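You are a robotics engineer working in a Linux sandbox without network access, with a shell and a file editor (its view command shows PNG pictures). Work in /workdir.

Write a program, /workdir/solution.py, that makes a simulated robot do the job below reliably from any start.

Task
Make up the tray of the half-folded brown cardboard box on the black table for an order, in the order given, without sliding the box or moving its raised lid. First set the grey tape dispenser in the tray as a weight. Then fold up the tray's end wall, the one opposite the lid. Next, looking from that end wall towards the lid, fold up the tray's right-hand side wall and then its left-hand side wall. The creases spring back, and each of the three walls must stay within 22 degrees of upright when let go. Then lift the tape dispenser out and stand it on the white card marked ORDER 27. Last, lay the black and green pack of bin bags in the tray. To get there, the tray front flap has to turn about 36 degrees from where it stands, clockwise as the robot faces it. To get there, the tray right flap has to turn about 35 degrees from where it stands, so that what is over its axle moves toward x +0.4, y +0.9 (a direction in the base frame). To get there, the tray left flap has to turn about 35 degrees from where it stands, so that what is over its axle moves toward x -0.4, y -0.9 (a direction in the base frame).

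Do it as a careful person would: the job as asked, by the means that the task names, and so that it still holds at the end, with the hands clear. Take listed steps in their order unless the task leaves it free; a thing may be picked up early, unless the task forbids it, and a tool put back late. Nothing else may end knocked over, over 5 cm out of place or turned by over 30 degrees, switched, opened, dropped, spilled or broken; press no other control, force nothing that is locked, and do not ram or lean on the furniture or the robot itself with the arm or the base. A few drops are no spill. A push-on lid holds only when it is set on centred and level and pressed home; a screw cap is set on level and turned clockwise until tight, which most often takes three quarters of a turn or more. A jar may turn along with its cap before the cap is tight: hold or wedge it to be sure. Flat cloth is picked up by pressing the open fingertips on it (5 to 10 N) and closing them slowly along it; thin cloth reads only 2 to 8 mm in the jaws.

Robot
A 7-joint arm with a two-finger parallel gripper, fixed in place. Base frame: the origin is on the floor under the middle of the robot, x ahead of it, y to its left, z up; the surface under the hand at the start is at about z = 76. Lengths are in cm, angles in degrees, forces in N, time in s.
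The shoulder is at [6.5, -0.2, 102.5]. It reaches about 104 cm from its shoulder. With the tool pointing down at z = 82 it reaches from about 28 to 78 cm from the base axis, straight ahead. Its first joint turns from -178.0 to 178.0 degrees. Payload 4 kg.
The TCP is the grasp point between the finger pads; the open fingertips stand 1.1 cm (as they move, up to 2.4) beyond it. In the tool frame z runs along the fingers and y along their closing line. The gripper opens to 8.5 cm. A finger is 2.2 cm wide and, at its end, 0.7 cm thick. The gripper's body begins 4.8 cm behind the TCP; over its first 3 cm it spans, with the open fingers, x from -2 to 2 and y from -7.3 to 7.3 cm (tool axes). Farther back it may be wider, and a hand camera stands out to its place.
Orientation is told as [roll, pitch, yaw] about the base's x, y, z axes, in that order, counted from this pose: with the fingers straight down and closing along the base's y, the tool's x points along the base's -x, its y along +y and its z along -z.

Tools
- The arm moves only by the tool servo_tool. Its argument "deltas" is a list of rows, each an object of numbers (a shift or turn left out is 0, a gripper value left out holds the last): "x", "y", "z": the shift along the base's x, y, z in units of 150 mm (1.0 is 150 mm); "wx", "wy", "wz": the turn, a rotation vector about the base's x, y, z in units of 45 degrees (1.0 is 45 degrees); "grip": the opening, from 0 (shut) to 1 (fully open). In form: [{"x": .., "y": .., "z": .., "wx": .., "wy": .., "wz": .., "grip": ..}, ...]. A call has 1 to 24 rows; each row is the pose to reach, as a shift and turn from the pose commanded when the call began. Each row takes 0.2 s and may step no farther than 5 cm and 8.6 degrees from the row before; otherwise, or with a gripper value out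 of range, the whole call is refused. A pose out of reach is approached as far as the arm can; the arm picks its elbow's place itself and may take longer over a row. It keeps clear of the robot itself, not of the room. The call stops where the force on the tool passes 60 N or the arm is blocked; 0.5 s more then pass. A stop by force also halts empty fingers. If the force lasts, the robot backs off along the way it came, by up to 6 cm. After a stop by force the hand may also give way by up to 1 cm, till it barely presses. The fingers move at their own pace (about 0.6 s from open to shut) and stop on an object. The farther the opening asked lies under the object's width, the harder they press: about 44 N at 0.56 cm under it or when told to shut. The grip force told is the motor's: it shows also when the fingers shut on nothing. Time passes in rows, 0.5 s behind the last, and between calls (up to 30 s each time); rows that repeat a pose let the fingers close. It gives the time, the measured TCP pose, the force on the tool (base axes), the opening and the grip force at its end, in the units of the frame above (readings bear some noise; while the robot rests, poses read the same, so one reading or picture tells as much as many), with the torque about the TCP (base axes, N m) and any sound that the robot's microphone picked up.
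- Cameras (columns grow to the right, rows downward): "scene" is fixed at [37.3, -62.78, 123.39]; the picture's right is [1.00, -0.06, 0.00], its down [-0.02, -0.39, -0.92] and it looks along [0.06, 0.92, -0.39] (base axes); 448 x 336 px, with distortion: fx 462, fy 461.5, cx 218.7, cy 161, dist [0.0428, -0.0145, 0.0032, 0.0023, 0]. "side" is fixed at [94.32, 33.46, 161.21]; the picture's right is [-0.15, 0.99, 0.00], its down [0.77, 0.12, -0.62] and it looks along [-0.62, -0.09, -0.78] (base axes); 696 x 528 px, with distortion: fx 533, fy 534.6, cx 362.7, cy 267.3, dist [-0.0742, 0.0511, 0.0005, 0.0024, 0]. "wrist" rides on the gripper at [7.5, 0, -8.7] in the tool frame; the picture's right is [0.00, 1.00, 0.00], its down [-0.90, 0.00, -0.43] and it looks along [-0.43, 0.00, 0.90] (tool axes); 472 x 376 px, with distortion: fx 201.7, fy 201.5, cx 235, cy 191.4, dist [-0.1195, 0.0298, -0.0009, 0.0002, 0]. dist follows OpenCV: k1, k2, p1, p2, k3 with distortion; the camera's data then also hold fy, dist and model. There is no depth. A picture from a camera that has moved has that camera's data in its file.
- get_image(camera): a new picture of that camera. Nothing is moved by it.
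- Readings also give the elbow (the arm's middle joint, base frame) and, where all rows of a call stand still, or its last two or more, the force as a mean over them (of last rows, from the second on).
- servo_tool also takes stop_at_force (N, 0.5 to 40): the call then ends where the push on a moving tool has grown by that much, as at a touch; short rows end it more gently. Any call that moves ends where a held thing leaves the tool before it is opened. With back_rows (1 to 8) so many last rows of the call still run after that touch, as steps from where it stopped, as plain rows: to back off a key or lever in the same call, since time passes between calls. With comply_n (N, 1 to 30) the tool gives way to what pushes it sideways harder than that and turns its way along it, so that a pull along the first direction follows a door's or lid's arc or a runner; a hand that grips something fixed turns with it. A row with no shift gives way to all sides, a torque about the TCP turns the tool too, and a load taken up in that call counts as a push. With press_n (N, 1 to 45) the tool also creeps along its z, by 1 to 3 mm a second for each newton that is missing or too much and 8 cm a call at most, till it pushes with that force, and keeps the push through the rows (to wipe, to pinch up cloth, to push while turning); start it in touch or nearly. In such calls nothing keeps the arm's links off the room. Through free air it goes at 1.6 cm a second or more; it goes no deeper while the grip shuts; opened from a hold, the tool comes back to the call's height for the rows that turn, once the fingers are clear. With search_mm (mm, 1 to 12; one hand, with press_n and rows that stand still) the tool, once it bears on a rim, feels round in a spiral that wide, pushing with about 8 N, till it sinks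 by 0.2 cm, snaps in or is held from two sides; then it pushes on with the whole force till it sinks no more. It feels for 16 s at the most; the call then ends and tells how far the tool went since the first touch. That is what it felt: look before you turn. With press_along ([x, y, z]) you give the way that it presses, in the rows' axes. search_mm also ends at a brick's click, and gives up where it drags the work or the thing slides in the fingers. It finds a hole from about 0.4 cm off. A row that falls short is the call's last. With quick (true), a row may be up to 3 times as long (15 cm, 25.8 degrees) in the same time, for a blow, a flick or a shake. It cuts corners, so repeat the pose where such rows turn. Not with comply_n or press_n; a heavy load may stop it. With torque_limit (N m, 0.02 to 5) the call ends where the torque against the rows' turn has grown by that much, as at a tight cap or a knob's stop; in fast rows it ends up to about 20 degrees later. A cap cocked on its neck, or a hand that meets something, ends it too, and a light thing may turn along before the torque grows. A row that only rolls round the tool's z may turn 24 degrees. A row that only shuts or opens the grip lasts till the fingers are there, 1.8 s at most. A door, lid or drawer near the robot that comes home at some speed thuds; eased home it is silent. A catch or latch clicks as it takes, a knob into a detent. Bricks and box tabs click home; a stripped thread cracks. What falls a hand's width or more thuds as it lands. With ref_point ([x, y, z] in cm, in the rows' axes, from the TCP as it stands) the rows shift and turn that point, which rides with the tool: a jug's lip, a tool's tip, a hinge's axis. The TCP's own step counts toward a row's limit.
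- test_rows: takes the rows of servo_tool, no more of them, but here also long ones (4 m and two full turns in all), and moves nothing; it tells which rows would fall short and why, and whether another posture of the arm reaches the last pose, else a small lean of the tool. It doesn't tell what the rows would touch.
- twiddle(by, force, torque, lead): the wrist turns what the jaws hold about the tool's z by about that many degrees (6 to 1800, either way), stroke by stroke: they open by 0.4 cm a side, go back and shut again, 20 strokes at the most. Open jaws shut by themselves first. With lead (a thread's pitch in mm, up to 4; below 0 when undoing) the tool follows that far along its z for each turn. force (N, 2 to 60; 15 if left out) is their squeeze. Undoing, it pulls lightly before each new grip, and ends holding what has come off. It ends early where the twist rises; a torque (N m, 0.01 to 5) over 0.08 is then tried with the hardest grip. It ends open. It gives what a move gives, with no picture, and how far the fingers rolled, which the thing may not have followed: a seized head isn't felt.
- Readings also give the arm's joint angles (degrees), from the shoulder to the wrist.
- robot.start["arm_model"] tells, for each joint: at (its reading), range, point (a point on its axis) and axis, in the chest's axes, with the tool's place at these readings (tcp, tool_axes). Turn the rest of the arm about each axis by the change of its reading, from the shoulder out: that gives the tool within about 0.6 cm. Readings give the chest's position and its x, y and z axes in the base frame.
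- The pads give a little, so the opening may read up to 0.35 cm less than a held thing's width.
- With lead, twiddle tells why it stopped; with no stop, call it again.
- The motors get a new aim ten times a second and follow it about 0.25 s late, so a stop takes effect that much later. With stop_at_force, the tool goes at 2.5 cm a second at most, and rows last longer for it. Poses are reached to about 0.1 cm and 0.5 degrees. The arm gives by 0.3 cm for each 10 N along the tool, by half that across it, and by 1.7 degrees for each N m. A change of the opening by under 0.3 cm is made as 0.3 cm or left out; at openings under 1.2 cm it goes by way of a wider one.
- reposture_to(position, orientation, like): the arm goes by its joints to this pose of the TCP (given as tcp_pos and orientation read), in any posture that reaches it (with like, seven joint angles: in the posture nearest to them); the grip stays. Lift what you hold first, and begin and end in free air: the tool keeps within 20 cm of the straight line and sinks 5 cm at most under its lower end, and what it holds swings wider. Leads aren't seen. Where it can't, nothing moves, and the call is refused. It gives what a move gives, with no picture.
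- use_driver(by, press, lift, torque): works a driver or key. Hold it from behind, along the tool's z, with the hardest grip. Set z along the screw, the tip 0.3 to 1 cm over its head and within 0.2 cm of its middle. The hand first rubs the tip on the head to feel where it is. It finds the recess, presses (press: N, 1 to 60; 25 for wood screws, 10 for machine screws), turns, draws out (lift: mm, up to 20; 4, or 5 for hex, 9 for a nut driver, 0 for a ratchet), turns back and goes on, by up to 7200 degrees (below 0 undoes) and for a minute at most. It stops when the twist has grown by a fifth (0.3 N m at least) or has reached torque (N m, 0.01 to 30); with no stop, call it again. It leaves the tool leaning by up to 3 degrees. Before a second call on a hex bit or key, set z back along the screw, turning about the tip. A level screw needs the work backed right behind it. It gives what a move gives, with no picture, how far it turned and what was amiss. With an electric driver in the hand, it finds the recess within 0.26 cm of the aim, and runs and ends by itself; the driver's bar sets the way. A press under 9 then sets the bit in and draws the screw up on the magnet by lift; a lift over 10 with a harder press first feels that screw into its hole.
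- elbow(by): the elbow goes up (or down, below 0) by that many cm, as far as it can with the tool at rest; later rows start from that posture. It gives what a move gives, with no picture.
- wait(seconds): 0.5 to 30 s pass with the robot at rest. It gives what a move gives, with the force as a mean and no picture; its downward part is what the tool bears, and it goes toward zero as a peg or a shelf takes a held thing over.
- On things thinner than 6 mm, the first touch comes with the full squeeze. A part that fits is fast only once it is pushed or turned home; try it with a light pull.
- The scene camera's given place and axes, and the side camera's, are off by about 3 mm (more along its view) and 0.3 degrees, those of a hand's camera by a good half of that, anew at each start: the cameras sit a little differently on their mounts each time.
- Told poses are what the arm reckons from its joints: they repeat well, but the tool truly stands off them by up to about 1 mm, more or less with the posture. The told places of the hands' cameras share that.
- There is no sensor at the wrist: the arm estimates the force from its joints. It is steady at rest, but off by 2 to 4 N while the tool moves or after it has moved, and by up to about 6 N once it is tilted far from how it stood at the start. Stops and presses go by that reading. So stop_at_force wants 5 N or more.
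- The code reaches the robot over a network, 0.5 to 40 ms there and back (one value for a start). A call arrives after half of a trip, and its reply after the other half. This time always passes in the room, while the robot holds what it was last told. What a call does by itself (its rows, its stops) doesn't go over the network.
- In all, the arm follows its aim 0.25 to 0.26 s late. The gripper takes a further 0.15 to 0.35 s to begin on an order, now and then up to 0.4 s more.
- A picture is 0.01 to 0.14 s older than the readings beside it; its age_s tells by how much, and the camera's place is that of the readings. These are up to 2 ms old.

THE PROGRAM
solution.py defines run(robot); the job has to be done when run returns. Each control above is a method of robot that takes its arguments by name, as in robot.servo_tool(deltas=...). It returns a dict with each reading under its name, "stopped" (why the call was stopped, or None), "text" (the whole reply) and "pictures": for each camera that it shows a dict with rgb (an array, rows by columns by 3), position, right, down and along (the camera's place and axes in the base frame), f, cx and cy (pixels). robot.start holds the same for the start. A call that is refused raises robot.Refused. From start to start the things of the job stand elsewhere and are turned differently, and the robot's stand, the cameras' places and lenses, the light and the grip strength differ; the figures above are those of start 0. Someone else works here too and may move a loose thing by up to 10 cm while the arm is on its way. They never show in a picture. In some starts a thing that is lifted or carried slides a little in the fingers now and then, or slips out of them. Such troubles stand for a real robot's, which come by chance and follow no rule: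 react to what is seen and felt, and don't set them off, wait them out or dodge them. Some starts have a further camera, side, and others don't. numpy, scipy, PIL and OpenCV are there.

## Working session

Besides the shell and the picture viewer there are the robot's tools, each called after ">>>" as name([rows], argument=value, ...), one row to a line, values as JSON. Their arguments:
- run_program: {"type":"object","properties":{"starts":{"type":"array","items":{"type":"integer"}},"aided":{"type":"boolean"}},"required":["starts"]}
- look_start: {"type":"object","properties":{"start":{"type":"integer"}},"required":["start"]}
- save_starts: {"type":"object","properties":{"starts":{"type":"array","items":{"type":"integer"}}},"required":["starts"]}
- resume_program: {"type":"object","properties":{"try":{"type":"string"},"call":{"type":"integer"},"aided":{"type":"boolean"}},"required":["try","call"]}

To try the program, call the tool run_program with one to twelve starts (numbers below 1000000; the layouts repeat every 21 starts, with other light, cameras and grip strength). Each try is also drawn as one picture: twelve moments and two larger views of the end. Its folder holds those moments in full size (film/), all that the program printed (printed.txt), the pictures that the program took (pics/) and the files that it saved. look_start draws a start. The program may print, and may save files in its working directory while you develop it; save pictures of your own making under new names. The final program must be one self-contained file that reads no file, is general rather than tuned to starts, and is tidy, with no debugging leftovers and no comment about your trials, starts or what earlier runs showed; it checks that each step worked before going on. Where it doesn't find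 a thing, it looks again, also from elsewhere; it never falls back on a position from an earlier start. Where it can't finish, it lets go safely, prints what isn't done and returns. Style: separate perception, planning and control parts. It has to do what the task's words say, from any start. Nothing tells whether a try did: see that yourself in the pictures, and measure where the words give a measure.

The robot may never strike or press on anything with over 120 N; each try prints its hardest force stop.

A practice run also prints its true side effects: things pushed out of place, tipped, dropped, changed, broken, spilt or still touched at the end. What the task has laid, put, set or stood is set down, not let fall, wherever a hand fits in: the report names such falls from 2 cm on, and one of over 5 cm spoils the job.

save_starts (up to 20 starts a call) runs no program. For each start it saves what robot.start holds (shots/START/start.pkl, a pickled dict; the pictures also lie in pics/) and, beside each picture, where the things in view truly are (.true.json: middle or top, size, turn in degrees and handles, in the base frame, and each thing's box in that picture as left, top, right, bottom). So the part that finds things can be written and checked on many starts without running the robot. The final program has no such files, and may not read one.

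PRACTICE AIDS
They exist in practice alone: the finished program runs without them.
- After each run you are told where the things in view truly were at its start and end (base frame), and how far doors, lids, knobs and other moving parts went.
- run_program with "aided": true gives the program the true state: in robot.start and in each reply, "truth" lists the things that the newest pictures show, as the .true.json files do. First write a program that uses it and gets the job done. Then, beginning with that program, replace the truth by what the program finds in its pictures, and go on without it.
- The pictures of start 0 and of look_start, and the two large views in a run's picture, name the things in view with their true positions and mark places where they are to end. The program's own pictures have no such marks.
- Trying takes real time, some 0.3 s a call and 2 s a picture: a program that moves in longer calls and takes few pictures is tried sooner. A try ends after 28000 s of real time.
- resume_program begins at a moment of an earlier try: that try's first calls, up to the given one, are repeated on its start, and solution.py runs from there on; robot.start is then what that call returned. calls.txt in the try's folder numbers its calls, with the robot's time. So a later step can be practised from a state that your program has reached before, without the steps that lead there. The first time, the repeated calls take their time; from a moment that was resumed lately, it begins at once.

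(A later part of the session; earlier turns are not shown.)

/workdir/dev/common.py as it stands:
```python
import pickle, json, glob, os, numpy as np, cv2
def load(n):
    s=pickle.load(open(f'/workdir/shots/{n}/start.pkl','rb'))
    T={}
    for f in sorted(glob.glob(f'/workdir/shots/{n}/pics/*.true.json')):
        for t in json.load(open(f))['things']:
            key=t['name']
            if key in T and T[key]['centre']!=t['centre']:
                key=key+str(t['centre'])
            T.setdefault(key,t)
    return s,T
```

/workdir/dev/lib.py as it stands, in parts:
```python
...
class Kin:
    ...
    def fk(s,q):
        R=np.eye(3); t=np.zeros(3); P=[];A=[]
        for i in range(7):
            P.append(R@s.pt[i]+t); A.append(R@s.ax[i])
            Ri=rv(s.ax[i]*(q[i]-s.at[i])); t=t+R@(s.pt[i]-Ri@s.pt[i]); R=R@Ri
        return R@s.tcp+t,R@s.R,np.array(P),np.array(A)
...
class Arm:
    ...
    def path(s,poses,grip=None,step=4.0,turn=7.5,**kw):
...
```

```bash
cd /workdir/dev && cat > /tmp/q.py <<'E'
import sys; sys.path.insert(0,'/workdir/dev')
from common import *
from lib import Kin
np.set_printoptions(precision=1,suppress=True,linewidth=200)
for n in range(21):
    s,T=load(n); k=Kin(s); _,_,P,A=k.fk([0,0,0,0,0,0,0]); t=k.fk([0]*7)[0]
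    print(n,s['tcp_pos'],s['orientation'],np.array(s['joint angles']).round(),s['chest position'],np.array(T['half-folded box']['centre']), sorted(s['pictures']))
print(P,t,k.rng); print(s['arm_model']); print([k for k in s])
E
python /tmp/q.py; ls ../runs/006_start7/film
```

```text
0 [23.54, 39.53, 104.55] [0.0, 0.0, 0.1] [ 65.  17.  -1.  86.   0.  77. 114.] [0.01, 0.01, 102.48] [44.5 23.3 76.1] ['scene', 'side', 'wrist']
1 [45.57, -5.97, 104.25] [0.0, 0.0, 0.0] [119. -47.  79.  94.  46.  95. 141.] [0.0, -0.0, 102.47] [55.2 26.9 76.1] ['scene', 'side', 'wrist']
2 [31.53, 40.5, 102.8] [0.0, 0.0, 0.1] [ 59.  24.   2.  79.  -1.  77. 123.] [-0.0, 0.01, 102.47] [44.5 30.4 76.1] ['scene', 'side', 'wrist']
3 [45.78, -4.08, 104.25] [-0.1, 0.0, 0.0] [123. -50.  76.  94.  49.  99. 135.] [-0.01, -0.01, 102.48] [51.6 23.3 76.1] ['scene', 'side', 'wrist']
4 [52.73, 13.04, 108.25] [0.0, 0.0, 0.1] [ -9.  30. -44.  68.  20.  90. 149.] [-0.0, 0.02, 102.49] [51.6 30.4 76.1] ['scene', 'side', 'wrist']
5 [45.78, 4.33, 107.28] [-0.1, -0.1, 0.0] [-42.  40. -93.  86.  41.  95. 133.] [-0.02, -0.01, 102.48] [51.6 30.4 76.1] ['scene', 'side', 'wrist']
6 [45.64, 6.14, 108.89] [0.1, 0.0, 0.1] [-34.  22. -62.  83.  20.  86. 152.] [-0.01, -0.0, 102.49] [44.5 23.4 76.1] ['scene', 'side', 'wrist']
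7 [48.34, 24.81, 106.53] [0.0, 0.0, 0.0] [ 17.  27. -23.  70.  10.  85. 142.] [-0.0, 0.0, 102.47] [62.2 26.9 76.1] ['scene', 'side', 'wrist']
8 [47.36, 26.65, 103.4] [-0.1, 0.1, -0.1] [ 23.  27. -17.  75.   8.  80. 141.] [-0.01, 0.0, 102.47] [48.1 26.9 76.1] ['scene', 'side', 'wrist']
9 [52.76, -13.04, 101.48] [0.0, 0.0, 0.1] [  11.   29.   44.   80.  -20.   78. -147.] [0.01, -0.0, 102.47] [62.2 26.9 76.1] ['scene', 'side', 'wrist']
10 [43.44, 15.02, 108.13] [0.0, 0.0, 0.0] [-21.  23. -64.  84.  21.  85. 138.] [-0.0, -0.01, 102.51] [44.5 30.4 76.1] ['scene', 'side', 'wrist']
11 [13.6, 43.94, 107.47] [0.0, 0.0, 0.1] [ 83.  18.   4.  79.  -1.  83. 101.] [-0.0, 0.0, 102.48] [44.5 23.4 76.1] ['scene', 'side', 'wrist']
12 [26.12, 37.9, 103.15] [0.1, -0.1, 0.0] [ 60.  18.  -3.  88.   1.  74. 117.] [-0.01, -0.01, 102.5] [55.2 19.8 76.1] ['scene', 'side', 'wrist']
13 [21.58, 41.15, 104.56] [0.0, 0.0, 0.0] [ 68.  18.  -1.  84.   0.  77. 111.] [0.0, -0.01, 102.48] [48.1 19.8 76.1] ['scene', 'side', 'wrist']
14 [42.45, 17.86, 104.05] [0.0, -0.1, 0.1] [ -1.  18. -37.  90.  11.  76. 143.] [-0.01, -0.01, 102.47] [44.5 30.4 76.1] ['scene', 'side', 'wrist']
15 [43.97, 9.56, 109.87] [0.0, 0.0, 0.0] [-34.  25. -74.  83.  24.  90. 142.] [0.0, 0.0, 102.47] [48.1 19.8 76.1] ['scene', 'side', 'wrist']
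16 [26.63, 37.45, 105.63] [0.0, 0.0, 0.1] [ 60.  17.  -2.  85.   0.  79. 119.] [0.01, 0.01, 102.48] [55.2 26.9 76.1] ['scene', 'side', 'wrist']
17 [46.7, 27.76, 103.61] [0.0, 0.0, 0.1] [ 24.  27. -17.  74.   8.  80. 140.] [0.0, -0.01, 102.47] [41.  26.9 76.1] ['scene', 'side', 'wrist']
18 [34.91, 30.1, 102.13] [0.0, -0.1, 0.0] [ 40.  17.  -7.  92.   2.  72. 132.] [-0.01, 0.01, 102.49] [55.2 26.9 76.1] ['scene', 'side', 'wrist']
19 [20.56, 41.12, 103.93] [0.0, 0.0, 0.1] [ 69.  18.  -2.  86.   1.  76. 109.] [-0.01, -0.0, 102.48] [51.6 23.4 76.1] ['scene', 'side', 'wrist']
20 [52.01, 15.73, 100.4] [0.0, 0.0, 0.0] [ -5.  31. -39.  79.  20.  76. 145.] [-0.01, -0.01, 102.47] [55.1 26.9 76.1] ['scene', 'side', 'wrist']
[[  6.   -0.   89.6]
 [  6.   -0.6 102.5]
 [  6.   -1.2 123.5]
 [  6.   -0.5 144.5]
 [  6.    0.1 165.4]
 [  6.    0.1 176. ]
 [  6.    0.1 192.7]] [  6.    0.1 206.9] [[-175.  175.]
 [-126.  126.]
 [-175.  175.]
 [   2.  145.]
 [-175.  175.]
 [-117.  117.]
 [-175.  175.]]
{'at': [-4.67, 31.33, -39.39, 79.37, 19.88, 76.31, 144.72], 'range': [[-175.0, 175.0], [-126.0, 126.0], [-175.0, 175.0], [2.0, 145.0], [-175.0, 175.0], [-117.0, 117.0], [-175.0, 175.0]], 'point': [[6.0, 0.0, -12.84], [5.96, -0.54, 0.0], [16.81, -2.06, 17.97], [27.41, -2.43, 36.15], [43.63, 9.78, 31.41], [52.02, 15.73, 28.89], [52.0, 15.73, 12.15]], 'axis': [[0.0, 0.0, 1.0], [0.0814, 0.9967, 0.0], [-0.5183, 0.0423, -0.8541], [-0.4773, 0.8145, 0.33], [-0.793, -0.5609, 0.2375], [-0.5775, 0.8164, -0.0003], [0.0006, 0.0008, 1.0]], 'slides': [False, False, False, False, False, False, False], 'tcp': [52.0, 15.72, -2.06], 'tool_axes': [[-1.0, 0.0, 0.0006], [0.0, 1.0, -0.0008], [-0.0006, -0.0008, -1.0]]}
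['stopped', 'text', 't', 'tcp_pos', 'orientation', 'wrist_force', 'moment', 'finger_gap', 'grip_force', 'joint angles', 'elbow', 'chest position', 'chest axes', 'pictures', 'arm_model']
00_0s.png
01_3s.png
02_15s.png
03_21s.png
04_26s.png
05_32s.png
06_45s.png
07_51s.png
08_56s.png
09_63s.png
10_72s.png
11_72s.png
```

```bash
cd /workdir && python - <<'E'
import cv2,numpy as np,pickle
ims=[]
for n in (1,9,5,20):
    s=pickle.load(open(f'shots/{n}/start.pkl','rb')); ims.append(cv2.resize(s['pictures']['scene']['rgb'][...,::-1],(896,672),interpolation=cv2.INTER_CUBIC))
cv2.imwrite('view/a.png',np.vstack([np.hstack(ims[:2]),np.hstack(ims[2:])]))
E
```

```text
(no output)
```

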